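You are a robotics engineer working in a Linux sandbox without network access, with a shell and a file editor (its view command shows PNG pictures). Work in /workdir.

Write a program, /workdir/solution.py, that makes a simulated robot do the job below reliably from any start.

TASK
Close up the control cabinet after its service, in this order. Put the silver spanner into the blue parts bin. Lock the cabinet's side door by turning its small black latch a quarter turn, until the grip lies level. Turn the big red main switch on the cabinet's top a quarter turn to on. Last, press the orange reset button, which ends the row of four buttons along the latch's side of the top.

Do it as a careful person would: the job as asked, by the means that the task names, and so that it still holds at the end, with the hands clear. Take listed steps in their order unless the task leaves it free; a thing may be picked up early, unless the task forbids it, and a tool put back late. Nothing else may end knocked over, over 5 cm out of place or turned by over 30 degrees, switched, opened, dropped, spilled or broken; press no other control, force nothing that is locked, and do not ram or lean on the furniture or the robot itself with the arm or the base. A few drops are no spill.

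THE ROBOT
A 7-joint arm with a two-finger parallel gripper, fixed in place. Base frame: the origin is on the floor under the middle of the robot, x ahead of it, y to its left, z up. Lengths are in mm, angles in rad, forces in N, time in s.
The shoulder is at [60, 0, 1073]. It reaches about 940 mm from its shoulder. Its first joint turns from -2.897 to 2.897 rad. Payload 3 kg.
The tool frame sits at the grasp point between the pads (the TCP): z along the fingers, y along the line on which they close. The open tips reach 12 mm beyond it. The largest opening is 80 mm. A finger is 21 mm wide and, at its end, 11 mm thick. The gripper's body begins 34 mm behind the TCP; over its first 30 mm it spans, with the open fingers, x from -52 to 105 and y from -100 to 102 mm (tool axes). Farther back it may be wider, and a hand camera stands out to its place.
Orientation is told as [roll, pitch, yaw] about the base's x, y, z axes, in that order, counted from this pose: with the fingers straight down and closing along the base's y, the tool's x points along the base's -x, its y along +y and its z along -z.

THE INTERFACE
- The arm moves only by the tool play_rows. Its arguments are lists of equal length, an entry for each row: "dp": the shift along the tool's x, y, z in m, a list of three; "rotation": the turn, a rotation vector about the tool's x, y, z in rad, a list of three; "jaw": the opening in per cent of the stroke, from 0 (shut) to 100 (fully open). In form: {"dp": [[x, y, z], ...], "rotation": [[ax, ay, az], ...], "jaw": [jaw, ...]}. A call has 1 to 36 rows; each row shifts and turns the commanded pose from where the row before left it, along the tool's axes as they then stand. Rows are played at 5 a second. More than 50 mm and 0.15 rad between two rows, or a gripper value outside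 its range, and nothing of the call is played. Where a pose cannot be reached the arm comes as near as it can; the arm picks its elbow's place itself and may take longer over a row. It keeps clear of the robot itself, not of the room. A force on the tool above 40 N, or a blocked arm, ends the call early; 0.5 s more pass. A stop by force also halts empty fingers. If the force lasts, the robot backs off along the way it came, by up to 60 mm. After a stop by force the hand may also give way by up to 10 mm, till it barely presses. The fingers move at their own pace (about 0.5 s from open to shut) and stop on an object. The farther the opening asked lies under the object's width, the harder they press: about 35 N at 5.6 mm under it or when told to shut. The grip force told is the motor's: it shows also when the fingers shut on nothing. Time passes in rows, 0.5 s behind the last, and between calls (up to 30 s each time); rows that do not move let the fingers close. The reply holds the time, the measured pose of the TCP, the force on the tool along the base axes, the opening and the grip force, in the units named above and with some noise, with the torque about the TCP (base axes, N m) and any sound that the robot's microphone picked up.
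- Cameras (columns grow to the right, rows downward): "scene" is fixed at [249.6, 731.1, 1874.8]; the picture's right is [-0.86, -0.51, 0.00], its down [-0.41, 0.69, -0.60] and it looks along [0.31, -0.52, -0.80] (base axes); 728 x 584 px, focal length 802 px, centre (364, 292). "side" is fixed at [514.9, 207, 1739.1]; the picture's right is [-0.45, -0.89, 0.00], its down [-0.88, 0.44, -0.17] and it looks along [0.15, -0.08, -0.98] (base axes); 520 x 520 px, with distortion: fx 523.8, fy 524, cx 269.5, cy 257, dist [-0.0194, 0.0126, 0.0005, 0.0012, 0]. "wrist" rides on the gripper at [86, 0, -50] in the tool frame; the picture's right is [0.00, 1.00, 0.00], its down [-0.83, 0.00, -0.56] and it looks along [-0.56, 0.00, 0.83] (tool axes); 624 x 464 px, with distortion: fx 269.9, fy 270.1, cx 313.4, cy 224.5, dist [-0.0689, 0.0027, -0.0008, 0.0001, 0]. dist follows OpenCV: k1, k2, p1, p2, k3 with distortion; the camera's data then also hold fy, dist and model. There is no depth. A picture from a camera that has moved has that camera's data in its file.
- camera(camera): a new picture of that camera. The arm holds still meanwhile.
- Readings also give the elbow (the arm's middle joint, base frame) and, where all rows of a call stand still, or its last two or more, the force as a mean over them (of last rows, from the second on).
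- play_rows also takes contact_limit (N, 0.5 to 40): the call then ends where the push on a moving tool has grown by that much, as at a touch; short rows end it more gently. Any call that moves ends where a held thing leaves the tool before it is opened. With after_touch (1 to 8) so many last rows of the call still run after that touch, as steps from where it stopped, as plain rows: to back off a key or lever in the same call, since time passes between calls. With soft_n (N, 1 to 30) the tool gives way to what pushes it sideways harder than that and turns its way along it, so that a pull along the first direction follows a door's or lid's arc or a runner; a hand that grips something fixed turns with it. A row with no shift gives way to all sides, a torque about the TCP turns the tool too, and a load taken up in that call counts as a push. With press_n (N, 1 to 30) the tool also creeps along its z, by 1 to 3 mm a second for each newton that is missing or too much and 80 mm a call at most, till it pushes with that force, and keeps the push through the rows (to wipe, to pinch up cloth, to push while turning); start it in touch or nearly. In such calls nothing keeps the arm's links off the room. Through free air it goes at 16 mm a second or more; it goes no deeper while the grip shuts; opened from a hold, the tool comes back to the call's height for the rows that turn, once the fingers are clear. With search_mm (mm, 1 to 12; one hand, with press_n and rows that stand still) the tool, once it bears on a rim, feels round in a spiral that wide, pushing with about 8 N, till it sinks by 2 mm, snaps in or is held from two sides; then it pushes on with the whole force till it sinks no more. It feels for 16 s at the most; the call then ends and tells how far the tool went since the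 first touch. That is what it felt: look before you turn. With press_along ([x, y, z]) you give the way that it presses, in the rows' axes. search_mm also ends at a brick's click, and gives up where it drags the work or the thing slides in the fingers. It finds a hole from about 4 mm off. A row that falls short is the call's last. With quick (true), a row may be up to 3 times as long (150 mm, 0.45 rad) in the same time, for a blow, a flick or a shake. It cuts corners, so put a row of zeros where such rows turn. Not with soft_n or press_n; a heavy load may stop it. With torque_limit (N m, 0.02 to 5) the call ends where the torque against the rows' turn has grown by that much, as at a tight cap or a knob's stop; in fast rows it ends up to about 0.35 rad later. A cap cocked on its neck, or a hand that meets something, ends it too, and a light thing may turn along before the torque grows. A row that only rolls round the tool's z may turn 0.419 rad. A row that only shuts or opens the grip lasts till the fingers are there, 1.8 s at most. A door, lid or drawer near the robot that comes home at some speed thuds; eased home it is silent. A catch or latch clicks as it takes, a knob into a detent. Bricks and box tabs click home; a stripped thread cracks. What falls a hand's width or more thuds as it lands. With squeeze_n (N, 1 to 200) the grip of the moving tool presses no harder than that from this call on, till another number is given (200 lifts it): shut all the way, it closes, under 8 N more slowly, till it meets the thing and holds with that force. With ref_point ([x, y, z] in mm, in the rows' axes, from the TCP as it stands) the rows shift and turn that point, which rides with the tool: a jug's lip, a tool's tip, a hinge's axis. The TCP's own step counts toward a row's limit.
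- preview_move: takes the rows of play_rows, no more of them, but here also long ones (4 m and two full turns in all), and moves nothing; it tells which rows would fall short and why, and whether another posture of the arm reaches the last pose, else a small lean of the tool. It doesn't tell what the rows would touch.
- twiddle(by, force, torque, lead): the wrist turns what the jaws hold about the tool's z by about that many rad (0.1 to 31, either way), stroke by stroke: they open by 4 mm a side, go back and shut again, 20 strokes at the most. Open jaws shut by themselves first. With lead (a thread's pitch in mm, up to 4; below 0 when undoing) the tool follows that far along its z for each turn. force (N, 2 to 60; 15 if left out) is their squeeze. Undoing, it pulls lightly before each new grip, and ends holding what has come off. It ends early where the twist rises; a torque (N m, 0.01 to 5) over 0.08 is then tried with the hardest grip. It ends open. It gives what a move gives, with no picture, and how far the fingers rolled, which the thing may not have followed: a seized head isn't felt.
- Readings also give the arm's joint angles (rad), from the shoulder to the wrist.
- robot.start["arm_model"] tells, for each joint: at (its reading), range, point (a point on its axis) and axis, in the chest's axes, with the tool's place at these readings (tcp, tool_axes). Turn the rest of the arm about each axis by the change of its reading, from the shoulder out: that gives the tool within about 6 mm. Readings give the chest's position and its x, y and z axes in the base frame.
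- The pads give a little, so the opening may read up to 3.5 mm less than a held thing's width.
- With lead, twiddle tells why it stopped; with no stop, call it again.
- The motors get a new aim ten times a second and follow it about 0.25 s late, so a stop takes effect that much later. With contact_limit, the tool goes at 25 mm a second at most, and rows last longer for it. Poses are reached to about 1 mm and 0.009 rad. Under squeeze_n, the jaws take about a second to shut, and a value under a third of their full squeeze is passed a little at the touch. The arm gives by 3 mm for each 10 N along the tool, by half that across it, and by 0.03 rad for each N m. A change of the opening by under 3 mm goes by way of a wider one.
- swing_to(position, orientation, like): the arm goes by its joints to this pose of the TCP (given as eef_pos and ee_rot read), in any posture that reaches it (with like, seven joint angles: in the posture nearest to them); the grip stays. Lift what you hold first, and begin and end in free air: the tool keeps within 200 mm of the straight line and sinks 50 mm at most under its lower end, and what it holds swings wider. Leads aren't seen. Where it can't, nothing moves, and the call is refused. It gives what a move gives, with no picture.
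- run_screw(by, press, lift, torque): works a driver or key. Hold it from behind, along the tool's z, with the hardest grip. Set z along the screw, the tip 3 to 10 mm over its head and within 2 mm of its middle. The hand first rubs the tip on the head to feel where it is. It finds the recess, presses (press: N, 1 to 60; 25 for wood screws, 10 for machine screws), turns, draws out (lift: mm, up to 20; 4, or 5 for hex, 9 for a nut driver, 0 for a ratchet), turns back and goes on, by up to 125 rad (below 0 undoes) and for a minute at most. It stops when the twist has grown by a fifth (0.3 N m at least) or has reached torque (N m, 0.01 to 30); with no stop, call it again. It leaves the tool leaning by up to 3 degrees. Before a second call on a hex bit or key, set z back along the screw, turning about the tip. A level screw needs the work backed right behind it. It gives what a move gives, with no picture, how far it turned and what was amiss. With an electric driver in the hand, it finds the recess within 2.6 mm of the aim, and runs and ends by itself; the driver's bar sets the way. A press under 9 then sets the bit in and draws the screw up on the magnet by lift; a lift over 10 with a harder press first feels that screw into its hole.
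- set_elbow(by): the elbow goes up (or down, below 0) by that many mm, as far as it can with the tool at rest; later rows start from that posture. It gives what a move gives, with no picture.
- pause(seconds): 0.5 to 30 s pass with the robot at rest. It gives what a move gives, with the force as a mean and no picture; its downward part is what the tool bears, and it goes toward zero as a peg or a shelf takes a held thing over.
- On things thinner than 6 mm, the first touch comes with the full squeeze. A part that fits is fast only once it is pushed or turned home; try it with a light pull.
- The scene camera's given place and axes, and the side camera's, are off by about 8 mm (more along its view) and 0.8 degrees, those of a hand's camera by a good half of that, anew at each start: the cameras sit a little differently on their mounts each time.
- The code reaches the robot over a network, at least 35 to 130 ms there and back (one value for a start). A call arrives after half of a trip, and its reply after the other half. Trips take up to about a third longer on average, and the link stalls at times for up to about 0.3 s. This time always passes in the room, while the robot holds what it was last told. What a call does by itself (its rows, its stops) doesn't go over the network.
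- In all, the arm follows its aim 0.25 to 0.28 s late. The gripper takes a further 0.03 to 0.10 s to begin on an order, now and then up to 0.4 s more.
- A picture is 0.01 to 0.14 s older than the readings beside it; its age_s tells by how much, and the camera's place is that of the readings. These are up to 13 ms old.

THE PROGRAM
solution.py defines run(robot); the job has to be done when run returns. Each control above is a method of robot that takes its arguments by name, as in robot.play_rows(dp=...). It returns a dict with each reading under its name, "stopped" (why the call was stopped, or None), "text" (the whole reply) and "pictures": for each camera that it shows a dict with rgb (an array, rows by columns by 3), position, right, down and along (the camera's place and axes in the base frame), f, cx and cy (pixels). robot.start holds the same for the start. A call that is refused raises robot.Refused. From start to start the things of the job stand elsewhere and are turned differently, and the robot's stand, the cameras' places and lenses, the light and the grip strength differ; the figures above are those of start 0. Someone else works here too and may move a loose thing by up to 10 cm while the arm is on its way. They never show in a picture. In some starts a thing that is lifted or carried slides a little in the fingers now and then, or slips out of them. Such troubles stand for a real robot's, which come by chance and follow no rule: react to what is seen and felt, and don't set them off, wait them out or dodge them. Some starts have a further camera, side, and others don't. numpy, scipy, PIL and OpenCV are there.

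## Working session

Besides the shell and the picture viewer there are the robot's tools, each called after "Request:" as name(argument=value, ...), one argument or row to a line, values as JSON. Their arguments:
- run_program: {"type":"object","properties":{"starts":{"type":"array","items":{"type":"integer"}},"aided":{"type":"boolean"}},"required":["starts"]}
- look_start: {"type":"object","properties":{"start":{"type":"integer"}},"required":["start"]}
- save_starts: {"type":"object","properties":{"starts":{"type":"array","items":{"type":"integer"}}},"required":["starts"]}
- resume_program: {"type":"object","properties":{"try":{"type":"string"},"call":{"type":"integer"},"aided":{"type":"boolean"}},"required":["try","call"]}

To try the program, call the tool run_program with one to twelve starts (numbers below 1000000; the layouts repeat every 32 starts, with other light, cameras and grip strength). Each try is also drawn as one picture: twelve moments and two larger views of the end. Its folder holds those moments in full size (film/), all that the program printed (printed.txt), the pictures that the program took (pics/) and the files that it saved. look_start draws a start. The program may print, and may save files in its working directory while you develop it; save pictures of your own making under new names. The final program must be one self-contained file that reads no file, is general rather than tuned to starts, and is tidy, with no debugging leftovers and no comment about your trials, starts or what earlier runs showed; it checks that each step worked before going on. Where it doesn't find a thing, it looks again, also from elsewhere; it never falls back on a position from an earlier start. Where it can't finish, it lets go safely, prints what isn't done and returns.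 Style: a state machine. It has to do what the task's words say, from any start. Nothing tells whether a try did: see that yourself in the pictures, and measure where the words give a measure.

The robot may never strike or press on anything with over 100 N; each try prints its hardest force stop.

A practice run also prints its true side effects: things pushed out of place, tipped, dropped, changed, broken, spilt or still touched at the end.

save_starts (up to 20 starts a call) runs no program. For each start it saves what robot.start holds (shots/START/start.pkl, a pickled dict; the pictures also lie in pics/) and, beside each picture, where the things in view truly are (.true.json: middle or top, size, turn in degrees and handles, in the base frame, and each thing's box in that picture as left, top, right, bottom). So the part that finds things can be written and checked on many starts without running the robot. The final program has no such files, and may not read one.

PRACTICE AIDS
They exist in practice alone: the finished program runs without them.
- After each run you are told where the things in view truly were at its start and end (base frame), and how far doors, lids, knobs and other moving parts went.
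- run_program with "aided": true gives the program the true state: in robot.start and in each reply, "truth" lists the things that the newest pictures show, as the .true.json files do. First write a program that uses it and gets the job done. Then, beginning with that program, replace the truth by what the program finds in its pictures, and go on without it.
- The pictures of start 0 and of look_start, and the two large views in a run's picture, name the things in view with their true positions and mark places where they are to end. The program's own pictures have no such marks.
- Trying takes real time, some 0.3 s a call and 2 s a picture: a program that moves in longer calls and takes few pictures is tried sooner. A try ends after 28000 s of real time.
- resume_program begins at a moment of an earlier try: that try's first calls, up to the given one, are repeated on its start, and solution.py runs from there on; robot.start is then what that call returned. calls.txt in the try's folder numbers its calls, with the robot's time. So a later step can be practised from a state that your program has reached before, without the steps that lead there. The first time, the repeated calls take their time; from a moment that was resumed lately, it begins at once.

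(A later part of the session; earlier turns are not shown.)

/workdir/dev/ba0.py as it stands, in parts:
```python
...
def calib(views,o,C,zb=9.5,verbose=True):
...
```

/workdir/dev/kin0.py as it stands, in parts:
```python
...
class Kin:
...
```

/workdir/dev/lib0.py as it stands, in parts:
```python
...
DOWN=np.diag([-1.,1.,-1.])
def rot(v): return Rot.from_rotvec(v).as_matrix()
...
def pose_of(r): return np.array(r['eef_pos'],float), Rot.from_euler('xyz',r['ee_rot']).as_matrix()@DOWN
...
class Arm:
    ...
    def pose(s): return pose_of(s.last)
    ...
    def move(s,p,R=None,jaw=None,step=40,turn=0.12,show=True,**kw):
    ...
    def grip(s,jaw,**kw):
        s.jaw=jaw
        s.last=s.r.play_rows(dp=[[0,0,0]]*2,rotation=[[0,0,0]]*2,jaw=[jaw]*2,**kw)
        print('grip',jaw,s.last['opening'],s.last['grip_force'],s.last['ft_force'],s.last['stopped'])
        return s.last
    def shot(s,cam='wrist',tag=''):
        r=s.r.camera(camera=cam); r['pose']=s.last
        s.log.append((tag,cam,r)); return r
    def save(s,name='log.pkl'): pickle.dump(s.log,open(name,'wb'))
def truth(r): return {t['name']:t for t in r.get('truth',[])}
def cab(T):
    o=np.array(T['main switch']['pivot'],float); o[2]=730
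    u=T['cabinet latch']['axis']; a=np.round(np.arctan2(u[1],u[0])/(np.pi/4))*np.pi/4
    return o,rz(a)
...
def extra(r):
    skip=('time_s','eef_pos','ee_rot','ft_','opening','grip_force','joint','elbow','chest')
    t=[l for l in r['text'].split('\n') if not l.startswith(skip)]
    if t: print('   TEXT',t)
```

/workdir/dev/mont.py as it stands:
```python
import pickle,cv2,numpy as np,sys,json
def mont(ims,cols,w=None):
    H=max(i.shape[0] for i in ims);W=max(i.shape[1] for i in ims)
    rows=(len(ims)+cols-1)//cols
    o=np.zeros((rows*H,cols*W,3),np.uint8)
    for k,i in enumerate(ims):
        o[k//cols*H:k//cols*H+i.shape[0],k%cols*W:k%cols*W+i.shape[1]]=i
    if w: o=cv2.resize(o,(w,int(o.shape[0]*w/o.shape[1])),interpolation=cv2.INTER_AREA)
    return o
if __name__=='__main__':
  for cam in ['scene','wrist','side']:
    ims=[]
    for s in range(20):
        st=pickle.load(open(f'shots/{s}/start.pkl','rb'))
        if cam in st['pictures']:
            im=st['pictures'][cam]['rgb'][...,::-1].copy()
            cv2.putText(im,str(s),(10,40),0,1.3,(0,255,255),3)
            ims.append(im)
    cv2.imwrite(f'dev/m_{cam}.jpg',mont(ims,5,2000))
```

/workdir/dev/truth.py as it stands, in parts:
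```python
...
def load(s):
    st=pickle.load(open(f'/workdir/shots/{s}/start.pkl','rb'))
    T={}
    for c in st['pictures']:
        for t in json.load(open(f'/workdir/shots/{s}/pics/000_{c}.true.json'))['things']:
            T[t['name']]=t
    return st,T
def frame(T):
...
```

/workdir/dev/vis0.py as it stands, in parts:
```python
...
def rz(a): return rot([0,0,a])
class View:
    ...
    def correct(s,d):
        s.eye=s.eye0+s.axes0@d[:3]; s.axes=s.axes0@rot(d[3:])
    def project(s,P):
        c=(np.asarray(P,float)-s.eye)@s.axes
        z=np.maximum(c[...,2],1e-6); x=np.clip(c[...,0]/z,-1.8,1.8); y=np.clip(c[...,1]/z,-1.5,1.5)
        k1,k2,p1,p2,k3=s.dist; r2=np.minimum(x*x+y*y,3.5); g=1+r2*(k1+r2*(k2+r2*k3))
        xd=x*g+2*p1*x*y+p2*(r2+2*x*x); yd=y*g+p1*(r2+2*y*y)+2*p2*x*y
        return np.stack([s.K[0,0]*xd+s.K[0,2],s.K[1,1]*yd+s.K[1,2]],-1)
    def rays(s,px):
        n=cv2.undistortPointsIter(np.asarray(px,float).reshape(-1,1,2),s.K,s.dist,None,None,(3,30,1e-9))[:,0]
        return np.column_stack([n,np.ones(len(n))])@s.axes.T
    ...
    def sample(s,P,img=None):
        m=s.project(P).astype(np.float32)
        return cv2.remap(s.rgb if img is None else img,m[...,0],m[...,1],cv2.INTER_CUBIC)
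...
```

```bash
cd /workdir; head -50 runs/005_start9/printed.txt | cut -c1-230; python3 - <<'E'
import pickle,cv2,sys
sys.path.insert(0,'dev')
from mont import mont
L=pickle.load(open('runs/005_start9/log.pkl','rb'))
ims=[r['pictures'][c]['rgb'][...,::-1] for t,c,r in L if c=='wrist' and t in('l1','l2','l3','l5','l6','l8','s1','s2','s4')]
cv2.imwrite('dev/v.jpg',mont(ims,3,1500))
E
```

```text
[ 198.928  403.297 1048.355]
move [ 198.9  403.3 1048.4] err [-0.1  0.5  2. ] 0.0041 stop None F [0.2, -0.4, 0.7] T [0.01, 0.0, 0.0] open 80.0 q [1.016, -0.347, 0.215, 2.489, 0.086, 0.997, 0.026] t 2.8
move [ 198.9  403.3 1048.4] err [-0.3  0.2 -1.8] 0.0016 stop None F [-1.5, 0.3, 0.3] T [-0.04, -0.01, -0.03] open 80.0 q [0.794, -0.37, 0.428, 2.494, 0.178, 0.993, 1.531] t 6.4
move [ 198.9  403.3 1048.4] err [-0.8  0.6 -0.7] 2.25 stop None F [-0.6, -1.5, -0.5] T [-0.04, 0.0, 0.03] open 80.0 q [0.129, -0.667, 1.018, 2.459, 0.614, 1.152, 2.077] t 8.9
move [ 198.9  403.3 1048.4] err [-0.1  0.2 -1.6] 0.0062 stop None F [-0.6, -0.1, 0.1] T [-0.04, -0.05, 0.05] open 80.0 q [0.572, -0.417, 0.635, 2.487, 0.288, 1.018, -0.136] t 13.9
move [357. 238. 980.] err [-0.1 -0.1 -0.8] 0.005 stop None F [-0.3, 0.8, -0.6] T [-0.01, -0.03, 0.01] open 80.0 q [0.169, -0.429, 0.529, 2.719, 0.29, 0.819, 0.461] t 16.5
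solution.py:93: UserWarning: Gimbal lock detected. Setting third angle to zero since it is not possible to uniquely determine all angles.
  swing(A,K,W([-260,-26,100]),R,[0.9,0.8,0,2.1,-2.2,1.2,0.2])
swing [357. 238. 830.] ik [ 1.17  0.51  0.05  2.75 -1.93  1.63  0.1 ] [0.] err [-0.3 -0.1  0.4] 0.0051 None [1.154, 0.511, 0.061, 2.749, -1.927, 1.642, 0.098] 20.4
move [357. 238. 600.] err [  0.9   1.  181.3] 0.0058 stop None F [-0.4, -0.5, 0.6] T [0.01, 0.0, 0.01] open 80.0 q [1.155, 0.707, 0.058, 2.642, -1.93, 1.684, 0.182] t 21.4
move [407. 238. 600.] err [-49.1   0.8 181.4] 0.004 stop None F [0.3, 0.4, 0.3] T [0.01, -0.02, 0.0] open 80.0 q [1.155, 0.705, 0.058, 2.644, -1.932, 1.682, 0.18] t 22.6
move [407. 238. 600.] err [-49.1   0.8 181.4] 1.5709 stop None F [0.5, 0.3, -0.3] T [0.02, 0.01, -0.01] open 80.0 q [1.155, 0.705, 0.058, 2.644, -1.932, 1.682, 0.18] t 23.6
move [407. 238. 600.] err [-49.1   0.8 181.4] 1.5708 stop None F [-0.5, 0.3, 0.1] T [0.02, -0.02, 0.0] open 80.0 q [1.155, 0.705, 0.058, 2.644, -1.932, 1.682, 0.18] t 24.5
move [407. 238. 600.] err [-49.1   0.8 181.4] 0.0049 stop None F [0.5, 0.3, -0.2] T [0.0, -0.02, 0.01] open 35.8 q [1.155, 0.705, 0.058, 2.644, -1.932, 1.682, 0.18] t 25.4
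move [449. 238. 600.] err [-91.1   0.8 181.4] 0.004 stop None F [-0.5, -0.1, 0.5] T [0.03, 0.01, -0.01] open 35.8 q [1.155, 0.705, 0.058, 2.644, -1.932, 1.682, 0.18] t 26.2
move [449. 238. 600.] err [-91.1   0.8 181.4] 0.004 stop None F [1.8, 0.1, 0.1] T [0.01, -0.03, -0.04] open 35.8 q [1.155, 0.705, 0.058, 2.644, -1.932, 1.682, 0.18] t 27.0
grip 0 0.1 33.7 [0.0, -1.5, 0.4] None
move [357.9 238.8 781.4] err [-1.9 -0.8 -0.3] 0.0056 stop None F [-1.1, 0.6, 0.6] T [-0.03, -0.03, 0.02] open 0.1 q [1.14, 0.707, 0.075, 2.644, -1.925, 1.691, 0.358] t 29.5
move [357.9 238.8 781.4] err [0.5 0.7 0.9] 0.004 stop None F [-0.7, -1.2, -0.3] T [0.03, 0.0, 0.04] open 0.1 q [1.122, 0.703, 0.082, 2.642, -1.936, 1.695, 0.515] t 30.5
move [357.9 238.8 781.4] err [-0.4  0.2 -0.5] 0.0058 stop None F [0.1, -1.0, 1.3] T [0.02, 0.09, 0.02] open 0.1 q [1.107, 0.703, 0.096, 2.646, -1.944, 1.7, 0.695] t 31.5
move [357.9 238.8 781.4] err [-0.3  0.2 -0.1] 0.0041 stop None F [1.1, -0.1, 0.0] T [0.0, 0.02, -0.03] open 0.1 q [1.094, 0.709, 0.108, 2.644, -1.946, 1.717, 0.862] t 32.5
move [357.9 238.8 781.4] err [ 0.3 -0.3 -0.2] 0.0023 stop None F [-0.2, 0.0, -0.4] T [-0.01, 0.01, 0.0] open 0.1 q [1.077, 0.709, 0.119, 2.646, -1.955, 1.724, 1.037] t 33.5
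move [357.9 238.8 781.4] err [-1.5 -0.8  1.3] 0.0041 stop None F [-0.1, -0.8, 0.1] T [0.0, 0.0, 0.03] open 0.1 q [1.059, 0.702, 0.134, 2.655, -1.957, 1.728, 1.206] t 34.5
move [357.9 238.8 781.4] err [0.9 1.1 0.3] 0.0037 stop None F [-0.1, 0.5, -0.8] T [0.0, 0.02, 0.01] open 0.1 q [1.044, 0.712, 0.145, 2.644, -1.963, 1.744, 1.379] t 35.5
move [357.9 238.8 781.4] err [ 0.2  0.1 -1. ] 0.0695 stop None F [-1.4, -1.3, 0.0] T [0.01, -0.01, 0.01] open 0.1 q [1.033, 0.716, 0.152, 2.646, -1.969, 1.747, 1.482] t 36.5
   TEXT ["out of reach, approached as far as the arm can: row 2 (row 2: the arm would meet the robot's body; short by 1.0 mm and 0.07 rad)"]
move [357.9 238.8 781.4] err [ 0.2  0.5 -0.3] 0.0034 stop None F [0.3, -0.6, 0.6] T [0.02, -0.03, 0.0] open 0.1 q [1.009, 0.712, 0.171, 2.649, -1.979, 1.756, 1.723] t 37.7
move [357.9 238.8 781.4] err [-0.1 -0.9  0.6] 0.0053 stop None F [0.6, -0.9, 0.0] T [-0.03, -0.01, -0.01] open 0.1 q [0.403, 0.883, 0.588, 2.693, -2.274, 2.128, 1.7] t 39.7
{'name': 'cabinet latch', 'centre': [466.0, 238.0, 602.0], 'handles': [[449.0, 238.0, 600.0]], 'moves': 'turns', 'axis': [1.0, 0.0, 0.0], 'pivot': [467.0, 238.0, 600.0], 'now': 0.0, 'shut_open': [0.0, 90.0]}
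grip 45 36.1 0.1 [0.0, -0.7, 0.7] None
move [387. 238. 600.] err [-2.920e+01  1.000e-01  1.821e+02] 0.0 stop None F [0.3, 0.6, 0.0] T [0.01, 0.02, 0.0] open 36.1 q [0.405, 0.883, 0.588, 2.693, -2.272, 2.128, 1.698] t 41.8
{'name': 'cabinet latch', 'centre': [466.0, 238.0, 602.0], 'handles': [[449.0, 238.0, 600.0]], 'moves': 'turns', 'axis': [1.0, 0.0, 0.0], 'pivot': [467.0, 238.0, 600.0], 'now': 0.0, 'shut_open': [0.0, 90.0]}
move [357. 238. 830.] err [0.9 0.1 1.4] 0.0041 stop None F [0.5, 0.8, -0.5] T [-0.02, 0.03, 0.03] open 36.1 q [0.611, 0.576, 0.499, 2.777, -2.082, 1.871, 0.0] t 45.7
swing [617. 264. 880.] ik [ 0.45  0.45 -0.01  1.97  0.01  0.72  1.22] [0.] err [-0.2 -0.6  0.1] 0.0059 None [0.436, 0.452, 0.007, 1.969, -0.003, 0.719, 1.234] 49.3
move [617. 264. 810.] err [ 2.   2.3 -0.1] 0.0058 stop None F [0.9, 0.0, 0.3] T [-0.02, -0.01, 0.0] open 47.9 q [0.438, 0.6, 0.007, 1.943, -0.005, 0.597, 1.227] t 50.4
move [617. 264. 770.] err [ 0.3 -1.7 -1.5] 0.0058 stop None F [-0.2, -0.2, 0.5] T [-0.01, 0.0, -0.01] open 47.9 q [0.436, 0.682, 0.003, 1.934, -0.003, 0.524, 1.222] t 52.7
move [617. 264. 770.] err [-0.3  0.7  0.4] 0.0084 stop None F [-0.5, -0.2, -0.5] T [-0.02, 0.0, 0.01] open 47.9 q [0.447, 0.682, -0.003, 1.925, -0.005, 0.539, 1.239] t 53.5
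grip 0 12.9 44.7 [-0.8, -0.1, 0.0] None
move [616.8 264.3 770.3] err [0.  0.1 0. ] 0.0053 stop None F [2.0, -2.2, 0.3] T [-0.19, -0.38, 0.25] open 12.9 q [0.478, 0.681, -0.033, 1.93, 0.037, 0.531, 1.375] t 55.8
move [616.8 264.3 770.3] err [0.1 0.1 0.1] 0.0085 stop None F [4.3, -0.3, -0.3] T [-0.25, -0.45, 0.11] open 12.9 q [0.513, 0.682, -0.068, 1.93, 0.086, 0.532, 1.531] t 56.8
move [616.8 264.3 770.3] err [0.1 0.1 0.1] 0.0051 stop None F [8.1, 1.1, 0.1] T [-0.19, -0.17, 0.05] open 12.9 q [0.543, 0.684, -0.098, 1.929, 0.126, 0.534, 1.663] t 57.8
move [616.8 264.3 770.3] err [0.2 0.1 0.1] 0.0021 stop None F [6.9, 2.3, -0.4] T [-0.1, -0.11, -0.03] open 12.9 q [0.579, 0.686, -0.133, 1.929, 0.169, 0.538, 1.813] t 58.9
move [616.8 264.3 770.3] err [0.2 0.1 0.1] 0.0083 stop None F [7.2, 1.1, 1.0] T [0.53, -0.09, 0.12] open 12.9 q [0.658, 0.695, -0.209, 1.925, 0.265, 0.546, 1.932] t 59.9
move [616.8 264.3 770.3] err [0.3 0.1 0.1] 0.004 stop None F [10.9, 2.0, -0.3] T [0.52, -0.13, 0.11] open 12.9 q [0.787, 0.721, -0.34, 1.916, 0.424, 0.572, 1.998] t 60.9
move [616.8 264.3 770.3] err [0.4 0.1 0.2] 0.0074 stop None F [13.4, 4.0, 0.0] T [0.44, -0.09, 0.03] open 12.9 q [0.93, 0.766, -0.487, 1.902, 0.595, 0.62, 2.061] t 61.9
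move [616.8 264.3 770.3] err [0.5 0.2 0.4] 0.0084 stop None F [13.4, 4.5, -0.3] T [0.32, -0.15, -0.04] open 12.9 q [1.194, 0.922, -0.785, 1.864, 0.934, 0.777, 2.072] t 62.9
move [616.8 264.3 770.3] err [0.6 0.3 1.3] 0.0023 stop None F [18.0, 4.9, -0.3] T [-0.02, -0.06, 0.04] open 12.9 q [1.515, 1.449, -1.29, 1.822, 1.517, 1.269, 2.075] t 64.0
   TEXT ['heard: click']
move [616.8 264.3 770.3] err [0.6 0.3 1.3] 0.1757 stop None F [17.5, 4.8, 0.8] T [0.16, 0.09, 0.01] open 12.9 q [1.515, 1.449, -1.29, 1.822, 1.517, 1.269, 2.075] t 64.9
   TEXT ['out of reach, approached as far as the arm can: row 1 (row 1: joint 7 at its end (1 is at the shoulder); short by 1.0 mm and 0.087 rad)']
```

View /workdir/dev/v.jpg

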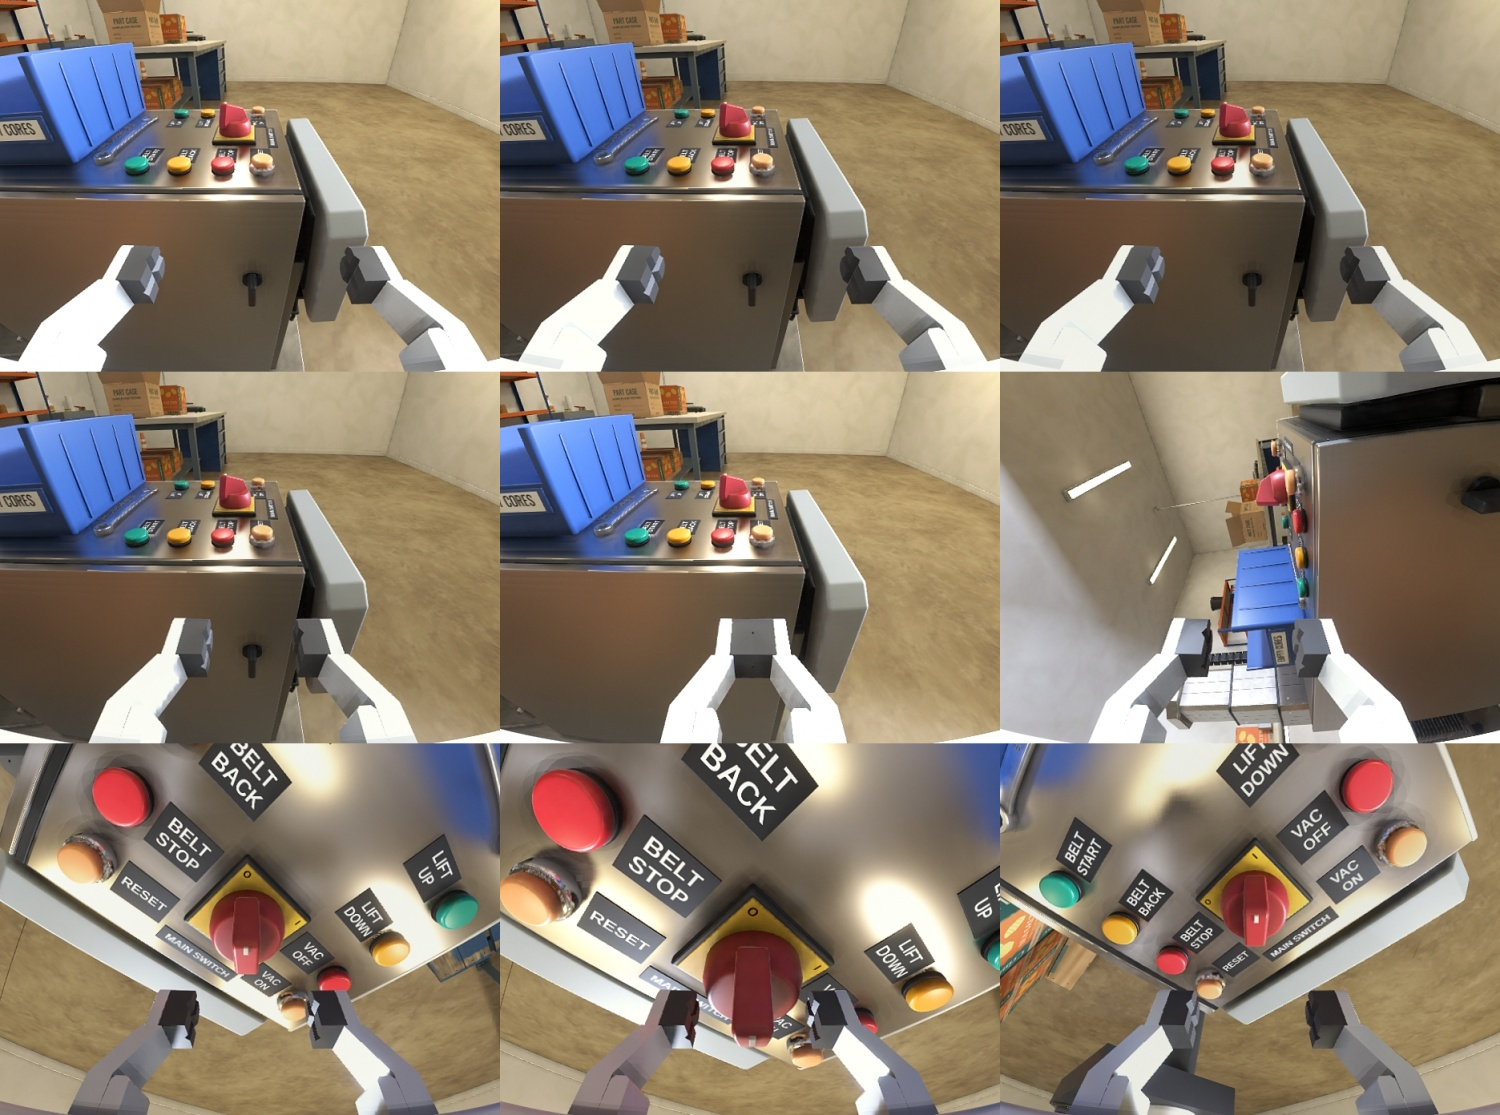

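```bash
cd /workdir; cat > dev/g1.py <<'E'
import sys,pickle; sys.path.insert(0,'/workdir/dev')
from vis0 import *; from mont import mont; from lib0 import pose_of
import truth
L=pickle.load(open('runs/005_start9/log.pkl','rb'))
ims=[]
for t,c,r in L:
    if t in('h1','h2'):
        v=View(r['pictures'][c]); p,R=pose_of(r['pose'])
        a,z=np.meshgrid(np.arange(-130,130,.4),np.arange(-260,30,.4))
        ax=R[:,0] if t=='h1' else R[:,1]
        P=p+a[...,None]*ax+z[...,None]*R[:,2]
        im=v.sample(P)[...,::-1].copy()
        for k in range(-120,130,20):
            x=int((k+130)/.4); cv2.line(im,(x,0),(x,im.shape[0]),(0,0,255) if k==0 else (0,200,200),1); cv2.putText(im,str(k),(x,12),0,.4,(0,0,0))
        for k in range(-260,30,20):
            y=int((k+260)/.4); cv2.line(im,(0,y),(im.shape[1],y),(0,0,255) if k==0 else (0,200,200),1); cv2.putText(im,str(k),(0,y),0,.4,(0,0,0))
        ims.append(im)
        print(t,(v.eye-p)@R)
cv2.imwrite('dev/v.jpg',mont(ims,2))
ims=[]
for s,c in((5,'scene'),(18,'scene'),(5,'wrist'),(4,'side')):
    st,T=truth.load(s); v=View(st['pictures'][c])
    a,b=np.meshgrid(np.arange(-300,300,1.5),np.arange(300,-300,-1.5))
    im=v.sample(np.stack([a,b,0*a+740],-1))[...,::-1].copy()
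    for k in range(-300,300,100):
        x=int((k+300)/1.5); cv2.line(im,(x,0),(x,400),(0,200,200),1); cv2.line(im,(0,x),(400,x),(0,200,200),1)
    ims.append(im)
cv2.imwrite('dev/v2.jpg',mont(ims,4))
E
python3 dev/g1.py
```

```text
h1 [ -40.48014893  397.64722814 -267.78149581]
h2 [ 397.79889952   39.30197884 -271.5       ]
```

View /workdir/dev/v.jpg

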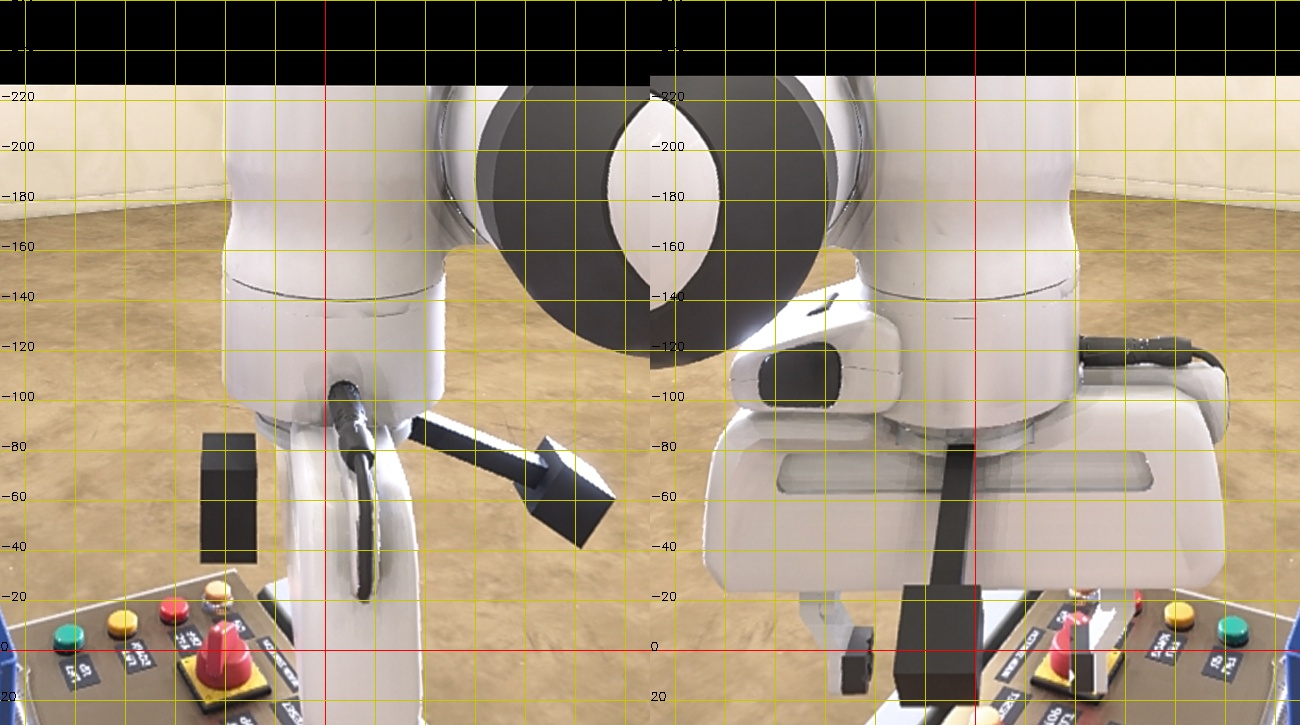

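View /workdir/dev/v2.jpg

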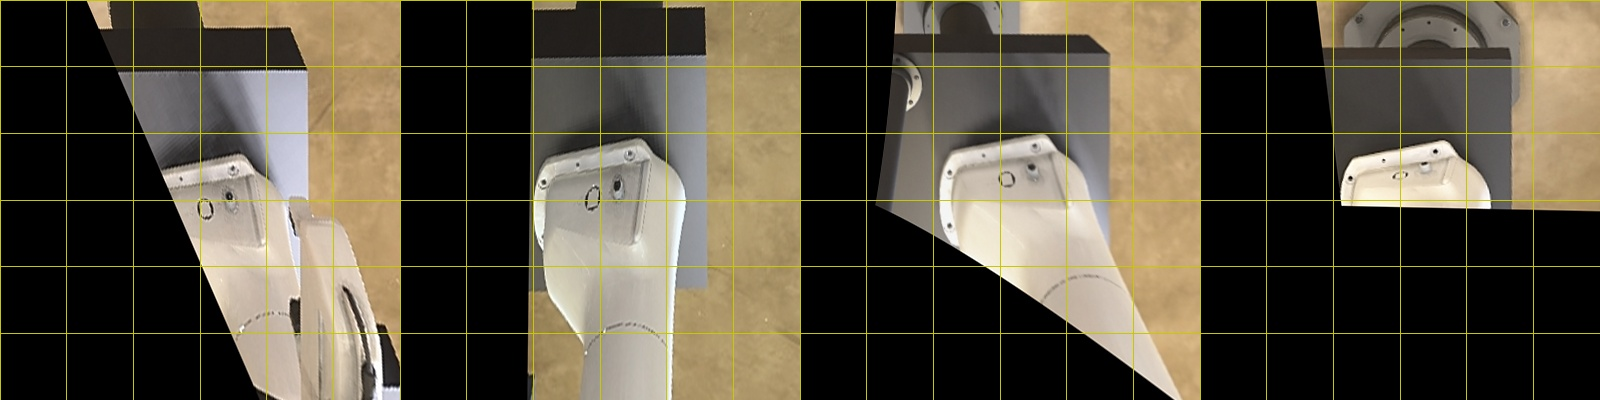

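```bash
cd /workdir; cat > dev/g2.py <<'E'
import sys,pickle; sys.path.insert(0,'/workdir/dev')
from vis0 import *; from mont import mont
import truth, itertools
sift=cv2.SIFT_create(contrastThreshold=0.02)
V=[]
for s in range(32):
    st,T=truth.load(s); o,a,_=truth.frame(T); C=rz(a); o=np.append(o,730)
    for c in ('side','scene'):
        v=View(st['pictures'][c]); v.eye0=(v.eye0-o)@C; v.axes0=C.T@v.axes0; v.correct(np.zeros(6))
        g=cv2.resize(cv2.cvtColor(v.rgb,cv2.COLOR_RGB2GRAY),None,fx=1,fy=1)
        v.k,v.d=sift.detectAndCompute(g,None); v.p=np.array([k.pt for k in v.k]); V.append(v)
bf=cv2.BFMatcher(); pts=[]
for a,b in itertools.combinations(V,2):
    if not 200<np.linalg.norm(a.eye-b.eye)<700: continue
    m=[x for x,y in bf.knnMatch(a.d,b.d,2) if x.distance<.6*y.distance]
    if not m: continue
    pa=a.p[[x.queryIdx for x in m]];pb=b.p[[x.trainIdx for x in m]]
    da=a.rays(pa);db=b.rays(pb)
    for i in range(len(m)):
        t=np.linalg.lstsq(np.column_stack([da[i],-db[i]]),b.eye-a.eye,rcond=None)[0]
        A=a.eye+t[0]*da[i];B=b.eye+t[1]*db[i]
        if np.linalg.norm(A-B)<12 and t.min()>200: pts.append(np.r_[(A+B)/2,a.rgb[int(pa[i,1]),int(pa[i,0])]])
pts=np.array(pts); print(len(pts))
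ims=[]
for i,j,lo in ((0,1,(-1000,-400)),(0,2,(-1000,-800)),(1,2,(-400,-800))):
    im=np.full((640,640,3),255,np.uint8)
    for k in range(0,1601,200):
        cv2.line(im,(int(k*.4),0),(int(k*.4),640),(220,220,220));cv2.line(im,(0,640-int(k*.4)),(640,640-int(k*.4)),(220,220,220))
        cv2.putText(im,str(lo[0]+k),(int(k*.4),636),0,.4,(0,0,0));cv2.putText(im,str(lo[1]+k),(0,636-int(k*.4)),0,.4,(0,0,0))
    for p in pts[pts[:,2]>-560]:
        x,y=int((p[i]-lo[0])*.4),640-int((p[j]-lo[1])*.4)
        if 0<=x<640 and 0<=y<640: cv2.circle(im,(x,y),1,tuple(int(c*.8) for c in p[5:2:-1]),-1)
    ims.append(im)
cv2.imwrite('dev/v.jpg',mont(ims,3))
E
python3 dev/g2.py
```

```text
19237
```

View /workdir/dev/v.jpg

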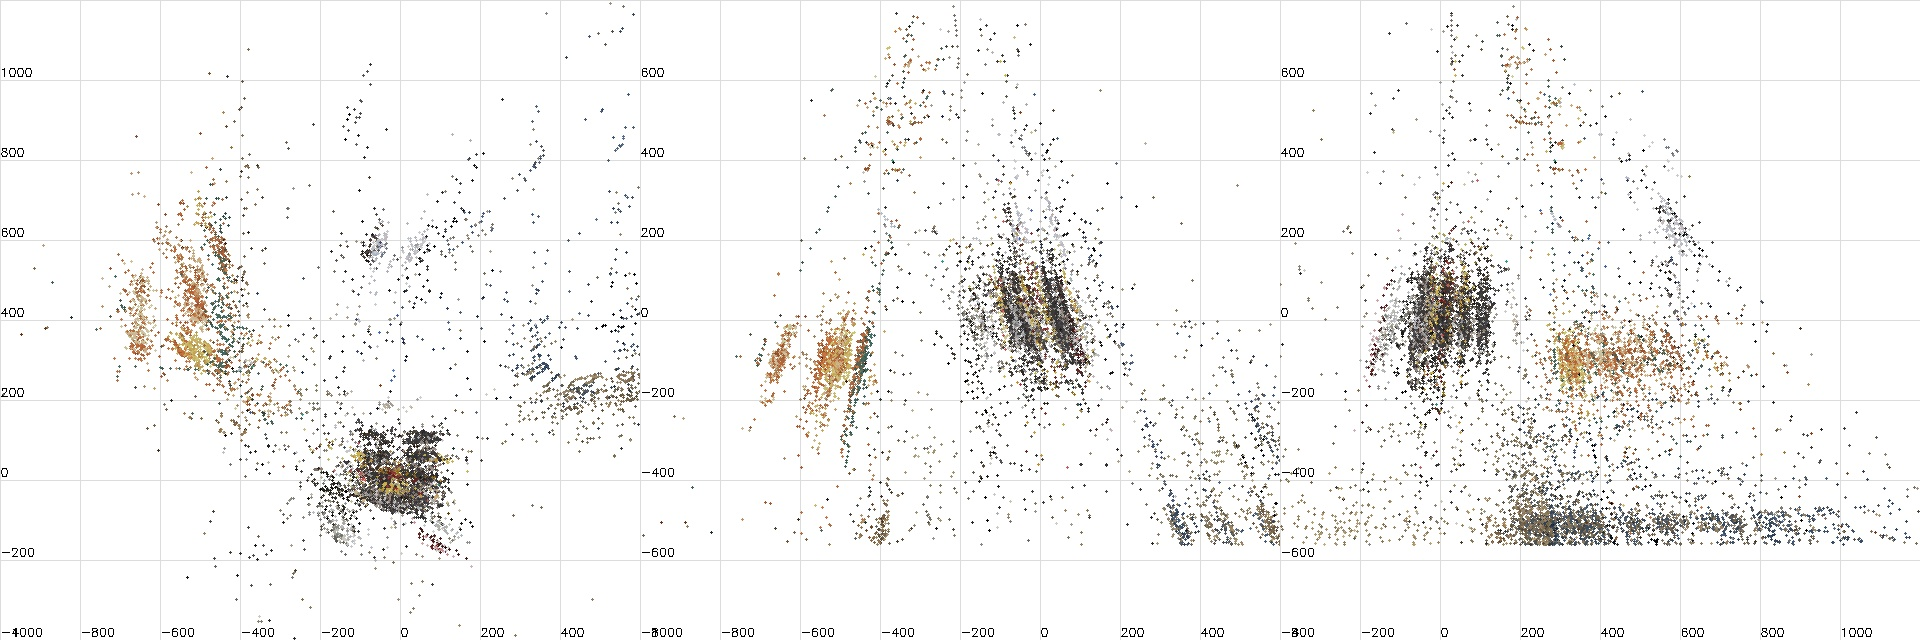

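```bash
cd /workdir; cat > dev/g3.py <<'E'
import sys,pickle; sys.path.insert(0,'/workdir/dev')
from ba0 import *; from mont import mont
L=pickle.load(open('runs/004_start9/log.pkl','rb'))
V=[View(r['pictures'][c]) for t,c,r in L if c=='wrist'][:7]
L2=pickle.load(open('runs/005_start9/log.pkl','rb'))
V+= [View(r['pictures'][c]) for t,c,r in L2 if c=='wrist' and t=='l1']
o=np.array([617,264,730.]);C=np.eye(3)
x=calib(V[:7],o,C)
for v in V: v.correct(x[:6]*[1,1,1,1e-3,1e-3,1e-3])
B=rz(np.radians(-89)); c=np.array([647,532,730.])
def wire(hw=75,hl=117.5,H=125,fz=62,fy=-78,bw=70,bl=112,bf=-112):
    E=[]
    for s in(-1,1):
        E+=[((s*hw,hl,H),(s*hw,fy,H)),((s*hw,fy,H),(s*(hw-2),-hl,fz)),((s*(hw-2),-hl,fz),(s*bw,bf,0)),((s*bw,bf,0),(s*bw,bl,0)),((s*bw,bl,0),(s*hw,hl,H))]
    E+=[((-hw,hl,H),(hw,hl,H)),((-hw,-hl,fz),(hw,-hl,fz)),((-bw,bf,0),(bw,bf,0)),((-bw,bl,0),(bw,bl,0))]
    return E
ims=[]
for i in(0,3,4,5,7,2):
    v=V[i]; im=cv2.resize(v.rgb[...,::-1],None,fx=2,fy=2,interpolation=cv2.INTER_CUBIC); allp=[]
    for a,b in wire():
        P=c+np.linspace(a,b,40)@B.T; px=v.project(P)*2+.5; allp.append(px)
        for q in px: cv2.circle(im,tuple(q.round().astype(int).tolist()),1,(0,255,255),-1)
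    m=np.concatenate(allp).mean(0); x0=int(np.clip(m[0]-320,0,1248-640)); y0=int(np.clip(m[1]-290,0,928-580))
    ims.append(im[y0:y0+580,x0:x0+640])
cv2.imwrite('dev/v.jpg',mont(ims,3))
E
python3 dev/g3.py
```

```text
36 x [ 0.36  5.65  4.16 -6.63  0.28 -3.34 -0.36  0.96  0.73 -1.14] rms 1.23
```

View /workdir/dev/v.jpg

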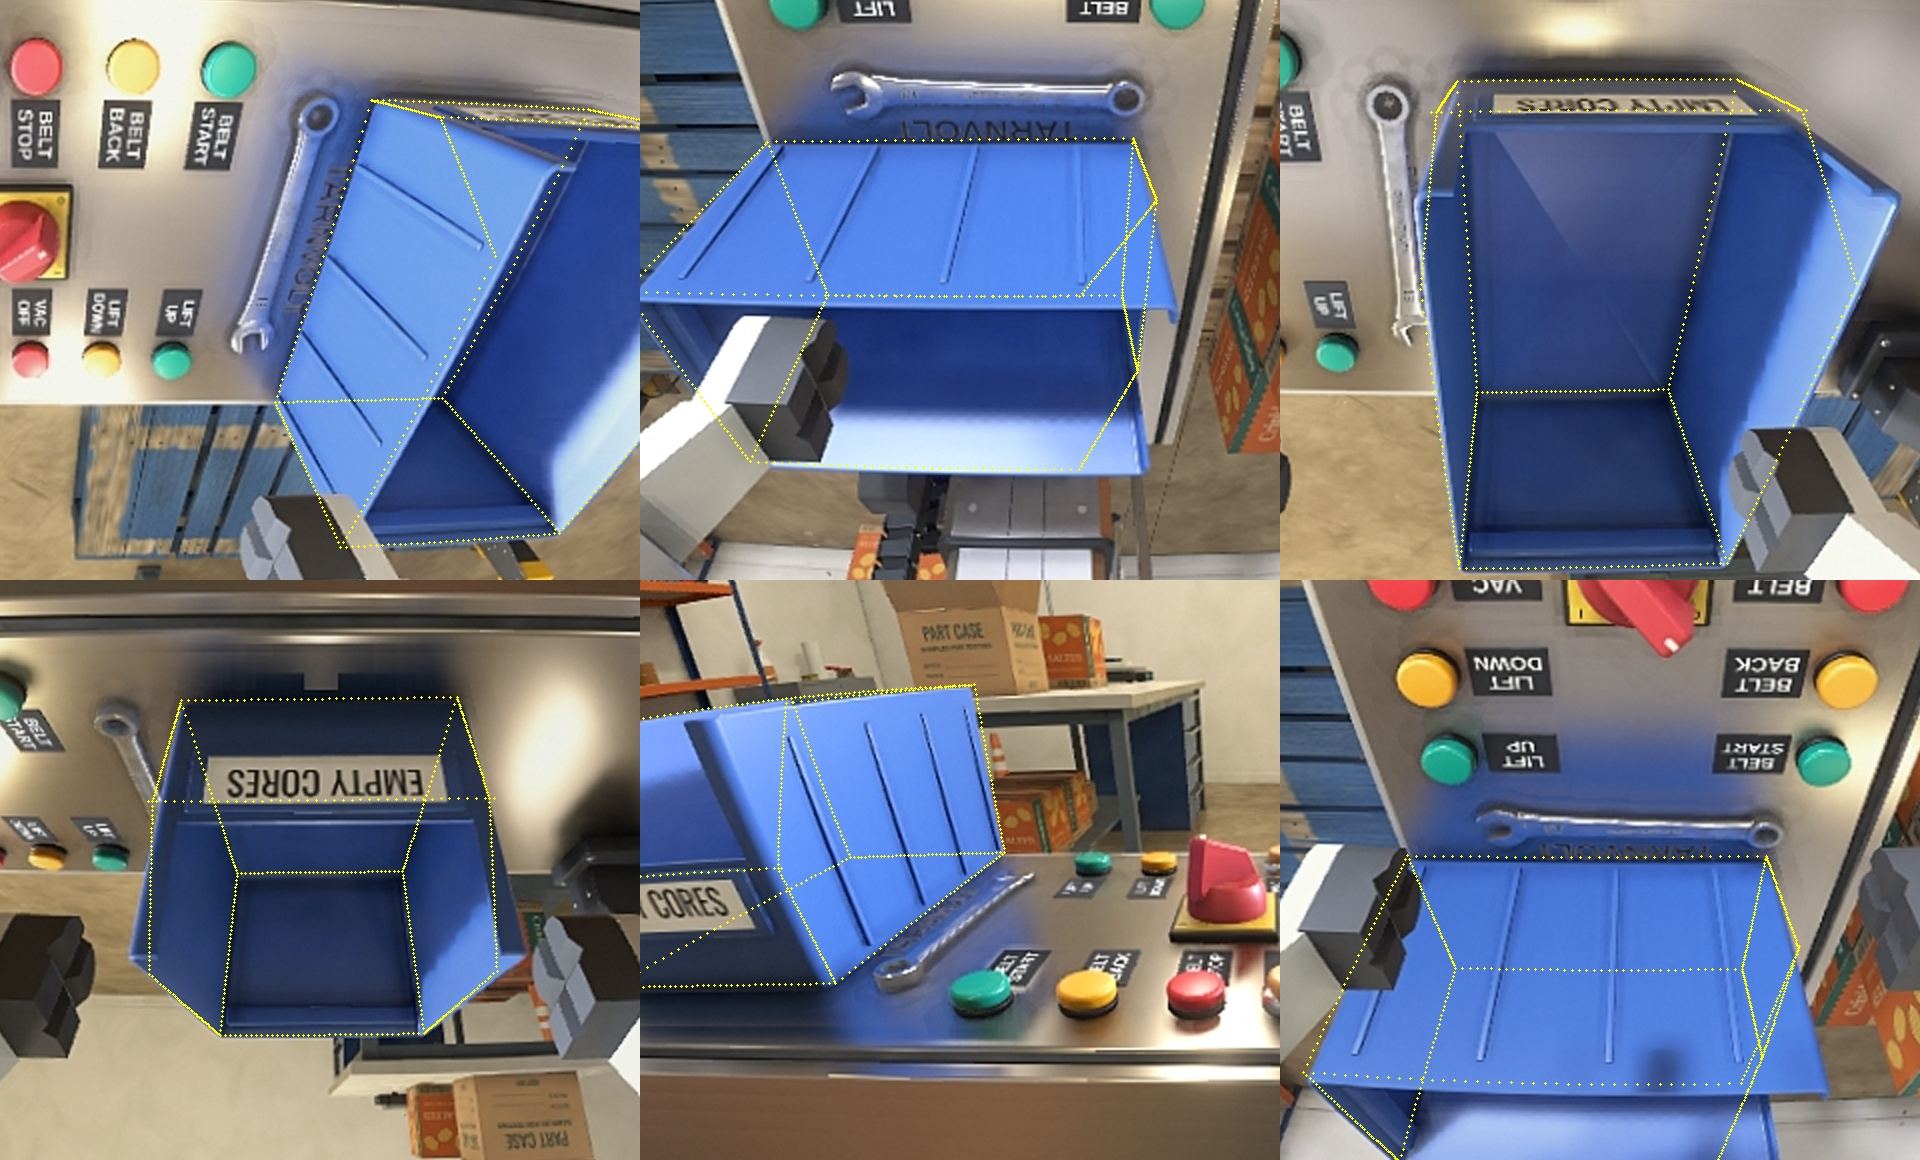

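```bash
cd /workdir; cat > dev/e3.py <<'E'
def run(robot):
    A=Arm(robot); K=Kin(robot.start)
    T=truth(robot.start); o,C=cab(T)
    W=lambda p:o+C@np.array(p,float)
    D=lambda yaw,pitch=0:C@rz(np.radians(yaw))@rot([0,np.radians(pitch),0])@DOWN
    def sp(tag=''):
        t=truth(A.shot('side',tag)); s=t.get('spanner')
        if s is None: t=truth(A.shot('wrist',tag)); s=t.get('spanner')
        if s: print('   spanner',(np.array(s['centre'])-o)@C,s['yaw'],s['tilt'],s['foot_top_z'])
        return s
    s=T['spanner']; c=(np.array(s['centre'])-o)@C; yaw=s['yaw']
    # drag, closing axis along the spanner
    R=D(yaw-90)
    A.move(W([c[0],c[1],100]),R,jaw=70); A.shot(tag='d0')
    A.move(W([c[0],c[1],35]),R); A.move(W([c[0],c[1],5]),R,contact_limit=6); A.shot(tag='d1')
    p=A.pose()[0]
    r=A.move(p+C@[30,0,0],R,step=5,press_n=8); extra(r); sp()
    p=A.pose()[0]
    r=A.move(p,rz(-.3)@R,turn=.04,press_n=8); extra(r); s=sp()
    A.move(A.pose()[0]+[0,0,80]); s=sp()
    c=(np.array(s['centre'])-o)@C; yaw=s['yaw']
    R=D(yaw)
    A.move(W([c[0],c[1],100]),R,jaw=45)
    A.move(W([c[0],c[1],30]),R); A.move(W([c[0],c[1],5]),R,contact_limit=4); A.shot(tag='g0')
    A.move(A.pose()[0]+[0,0,1.5],R)
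    A.grip(0); A.shot(tag='g1')
    A.move(W([c[0],c[1],60]),R,step=15); A.shot(tag='g2'); sp()
    print(A.r.pause(seconds=2)['ft_force'])
    for h in (60,):
        pass
    A.move(W([c[0],c[1],180]),R,step=25)
    b=(np.array(T['parts bin']['centre'])-o)@C
    R=D(T['parts bin']['yaw']+90,-35)
    r=A.move(W([b[0]-20,b[1]-20,180]),R,step=25); extra(r)
    r=A.move(W([b[0]-20,b[1]-20,135]),R,step=25,contact_limit=4); extra(r); A.shot(tag='b0');A.shot('scene','b0'); sp()
    extra(A.grip(40)); extra(A.r.pause(seconds=1)); A.shot(tag='b1'); sp()
    A.move(W([b[0]-60,b[1]-100,220]),R,jaw=100);A.shot(tag='b2')
    A.save()
E
cat dev/lib0.py dev/kin0.py dev/e3.py > solution.py
```

```text
(no output)
```

Request:
run_program(
  starts=[16],
  aided=true,
)

```text
start 16: the program ran to its end; ended at 36 s after 34 calls; force stops 0; side effects: none; picture: runs/006_start16/film.png
truly, at the start (base frame, mm): spanner middle [622.0, 400.0, 734.0], turned 83.0 degrees; parts bin middle [660.0, 657.0, 792.0], turned 10.0 degrees; cabinet latch middle [516.0, 188.0, 602.0], turned to 0.0 degrees (shut 0.0, open 90.0); main switch middle [666.0, 215.0, 753.0], turned to 0.0 degrees (shut 0.0, open 90.0); reset button middle [572.0, 178.0, 743.0], slid to -0.0 (shut 0.0, open 4.0)
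truly, at the end (base frame, mm): spanner middle [629.0, 649.0, 738.0], turned 106.0 degrees; parts bin middle [651.0, 652.0, 792.0], turned 9.0 degrees; cabinet latch middle [516.0, 188.0, 602.0], turned to 0.0 degrees (shut 0.0, open 90.0); main switch middle [666.0, 215.0, 753.0], turned to 0.0 degrees (shut 0.0, open 90.0); reset button middle [572.0, 178.0, 743.0], slid to -0.0 (shut 0.0, open 4.0); belt start button middle [572.0, 322.0, 738.0], slid to -0.0 (shut 0.0, open 4.0); top column stage middle [671.0, 874.0, 903.0], slid to -0.0 (shut -125.0, open 125.0); lift up button middle [762.0, 322.0, 738.0], slid to -0.0 (shut 0.0, open 4.0); belt back button middle [572.0, 272.0, 738.0], slid to -0.0 (shut 0.0, open 4.0); lift down button middle [762.0, 272.0, 738.0], slid to -0.0 (shut 0.0, open 4.0); belt stop button middle [572.0, 222.0, 738.0], slid to -0.0 (shut 0.0, open 4.0); vacuum off button middle [762.0, 222.0, 738.0], slid to -0.0 (shut 0.0, open 4.0); middle column stage middle [670.0, 877.0, 672.0], slid to -0.0 (shut -125.0, open 125.0)
truly, parts that move: cabinet latch turns from 0 (shut) to 90 (open) degrees: 0 at the start, 0 to 0 on the way, 0 at the end; main switch turns from 0 (shut) to 90 (open) degrees: 0 at the start, 0 to 0 on the way, 0 at the end; reset button slides from 0 (shut) to 4 (open) mm: -0 at the start, -0 to -0 on the way, -0 at the end; belt start button slides from 0 (shut) to 4 (open) mm: -0 at the start, -0 to -0 on the way, -0 at the end; belt back button slides from 0 (shut) to 4 (open) mm: -0 at the start, -0 to -0 on the way, -0 at the end; lift up button slides from 0 (shut) to 4 (open) mm: -0 at the start, -0 to -0 on the way, -0 at the end; belt stop button slides from 0 (shut) to 4 (open) mm: -0 at the start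, -0 to -0 on the way, -0 at the end; lift down button slides from 0 (shut) to 4 (open) mm: -0 at the start, -0 to -0 on the way, -0 at the end
. 186.   4.] 81.0 1 [728.0, 739.0]
move [653.1 400.6 747.9] err [ 1.6 -0.3  0.3] 0.0078 stop None F [-0.4, -0.3, 8.7] T [-0.33, 0.18, 0.02] open 56.2 q [0.483, 0.983, 0.136, 1.421, -0.171, 0.749, 1.1] t 10.7
   spanner [-22. 189.   4.] 77.0 1 [728.0, 739.0]
move [654.7 400.3 828.2] err [-0.5 -2.8 -3.4] 0.0061 stop None F [-0.1, 0.8, -0.8] T [0.03, 0.02, 0.0] open 56.0 q [0.466, 0.824, 0.152, 1.494, -0.148, 0.831, 1.086] t 11.9
   spanner [-22. 189.   4.] 77.0 1 [728.0, 739.0]
move [645. 403. 830.] err [-1.2  1.7 -2.7] 0.006 stop None F [-0.7, -0.2, 0.3] T [0.01, 0.02, 0.02] open 36.0 q [0.243, 0.867, 0.456, 1.499, -0.443, 0.881, -0.499] t 15.6
move [645. 403. 760.] err [-1.4  2.6  0.7] 0.0036 stop None F [-0.4, -0.3, -0.3] T [0.0, -0.01, 0.01] open 36.0 q [0.283, 0.99, 0.405, 1.454, -0.482, 0.798, -0.48] t 16.8
move [645. 403. 735.] err [-0.1 -1.1  7. ] 0.003 stop stopped in row 1: the force on the tool changed by as much as was asked; the commanded pose now lies on the row's line, as far along as the tool got F [-1.3, -0.6, 1.4] T [0.0, 0.1, 0.07] open 36.0 q [0.271, 1.031, 0.412, 1.436, -0.513, 0.782, -0.471] t 18.6
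move [644.9 401.9 743.5] err [-0.4  0.1 -0.4] 0.0054 stop None F [0.7, 0.4, -0.6] T [0.01, -0.01, 0.0] open 36.0 q [0.267, 1.031, 0.419, 1.433, -0.508, 0.789, -0.478] t 19.4
grip 0 12.6 43.8 [-1.5, -0.9, 0.0] None
move [645. 403. 790.] err [ 0.7 -1.5 -1.8] 0.0098 stop None F [-0.5, -0.4, -0.7] T [-0.01, 0.01, 0.01] open 12.6 q [0.25, 0.937, 0.438, 1.48, -0.485, 0.831, -0.475] t 22.1
   spanner [-22. 188.  49.] 77.0 1 [774.0, 785.0]
[0.0, 1.0, -0.8]
move [645. 403. 910.] err [ 0.9 -0.5  1.2] 0.0058 stop None F [-0.6, 0.1, -0.7] T [-0.02, 0.0, 0.0] open 12.6 q [0.204, 0.74, 0.511, 1.496, -0.394, 1.012, -0.531] t 26.5
move [640. 637. 910.] err [0.  1.8 0.6] 0.007 stop None F [-0.8, 0.5, -1.1] T [-0.01, 0.0, -0.01] open 12.6 q [0.449, 1.3, 0.773, 0.738, -0.237, 0.922, -1.037] t 29.2
move [640. 637. 865.] err [ 0.  -0.5  0.5] 0.0037 stop None F [0.7, -0.3, -0.9] T [-0.05, 0.0, 0.01] open 12.5 q [0.45, 1.363, 0.764, 0.738, -0.234, 0.862, -1.073] t 31.6
   spanner [-29. 428. 128.] 101.0 34 [805.0, 911.0]
grip 40 32.4 0.1 [-0.5, 0.0, 0.6] None
   TEXT ['mean force: [-0.03, -0.24, -0.09]']
   TEXT ['mean force: [0.04, 0.01, 0.03]']
   spanner [-31. 439.   8.] 107.0 1 [732.0, 743.0]
move [600. 557. 950.] err [-0.7 -0.7 -3.6] 0.0087 stop None F [0.0, 0.1, -0.2] T [0.01, -0.03, 0.01] open 79.8 q [0.051, 0.955, 0.906, 1.497, -0.241, 0.644, -0.991] t 36.3
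```

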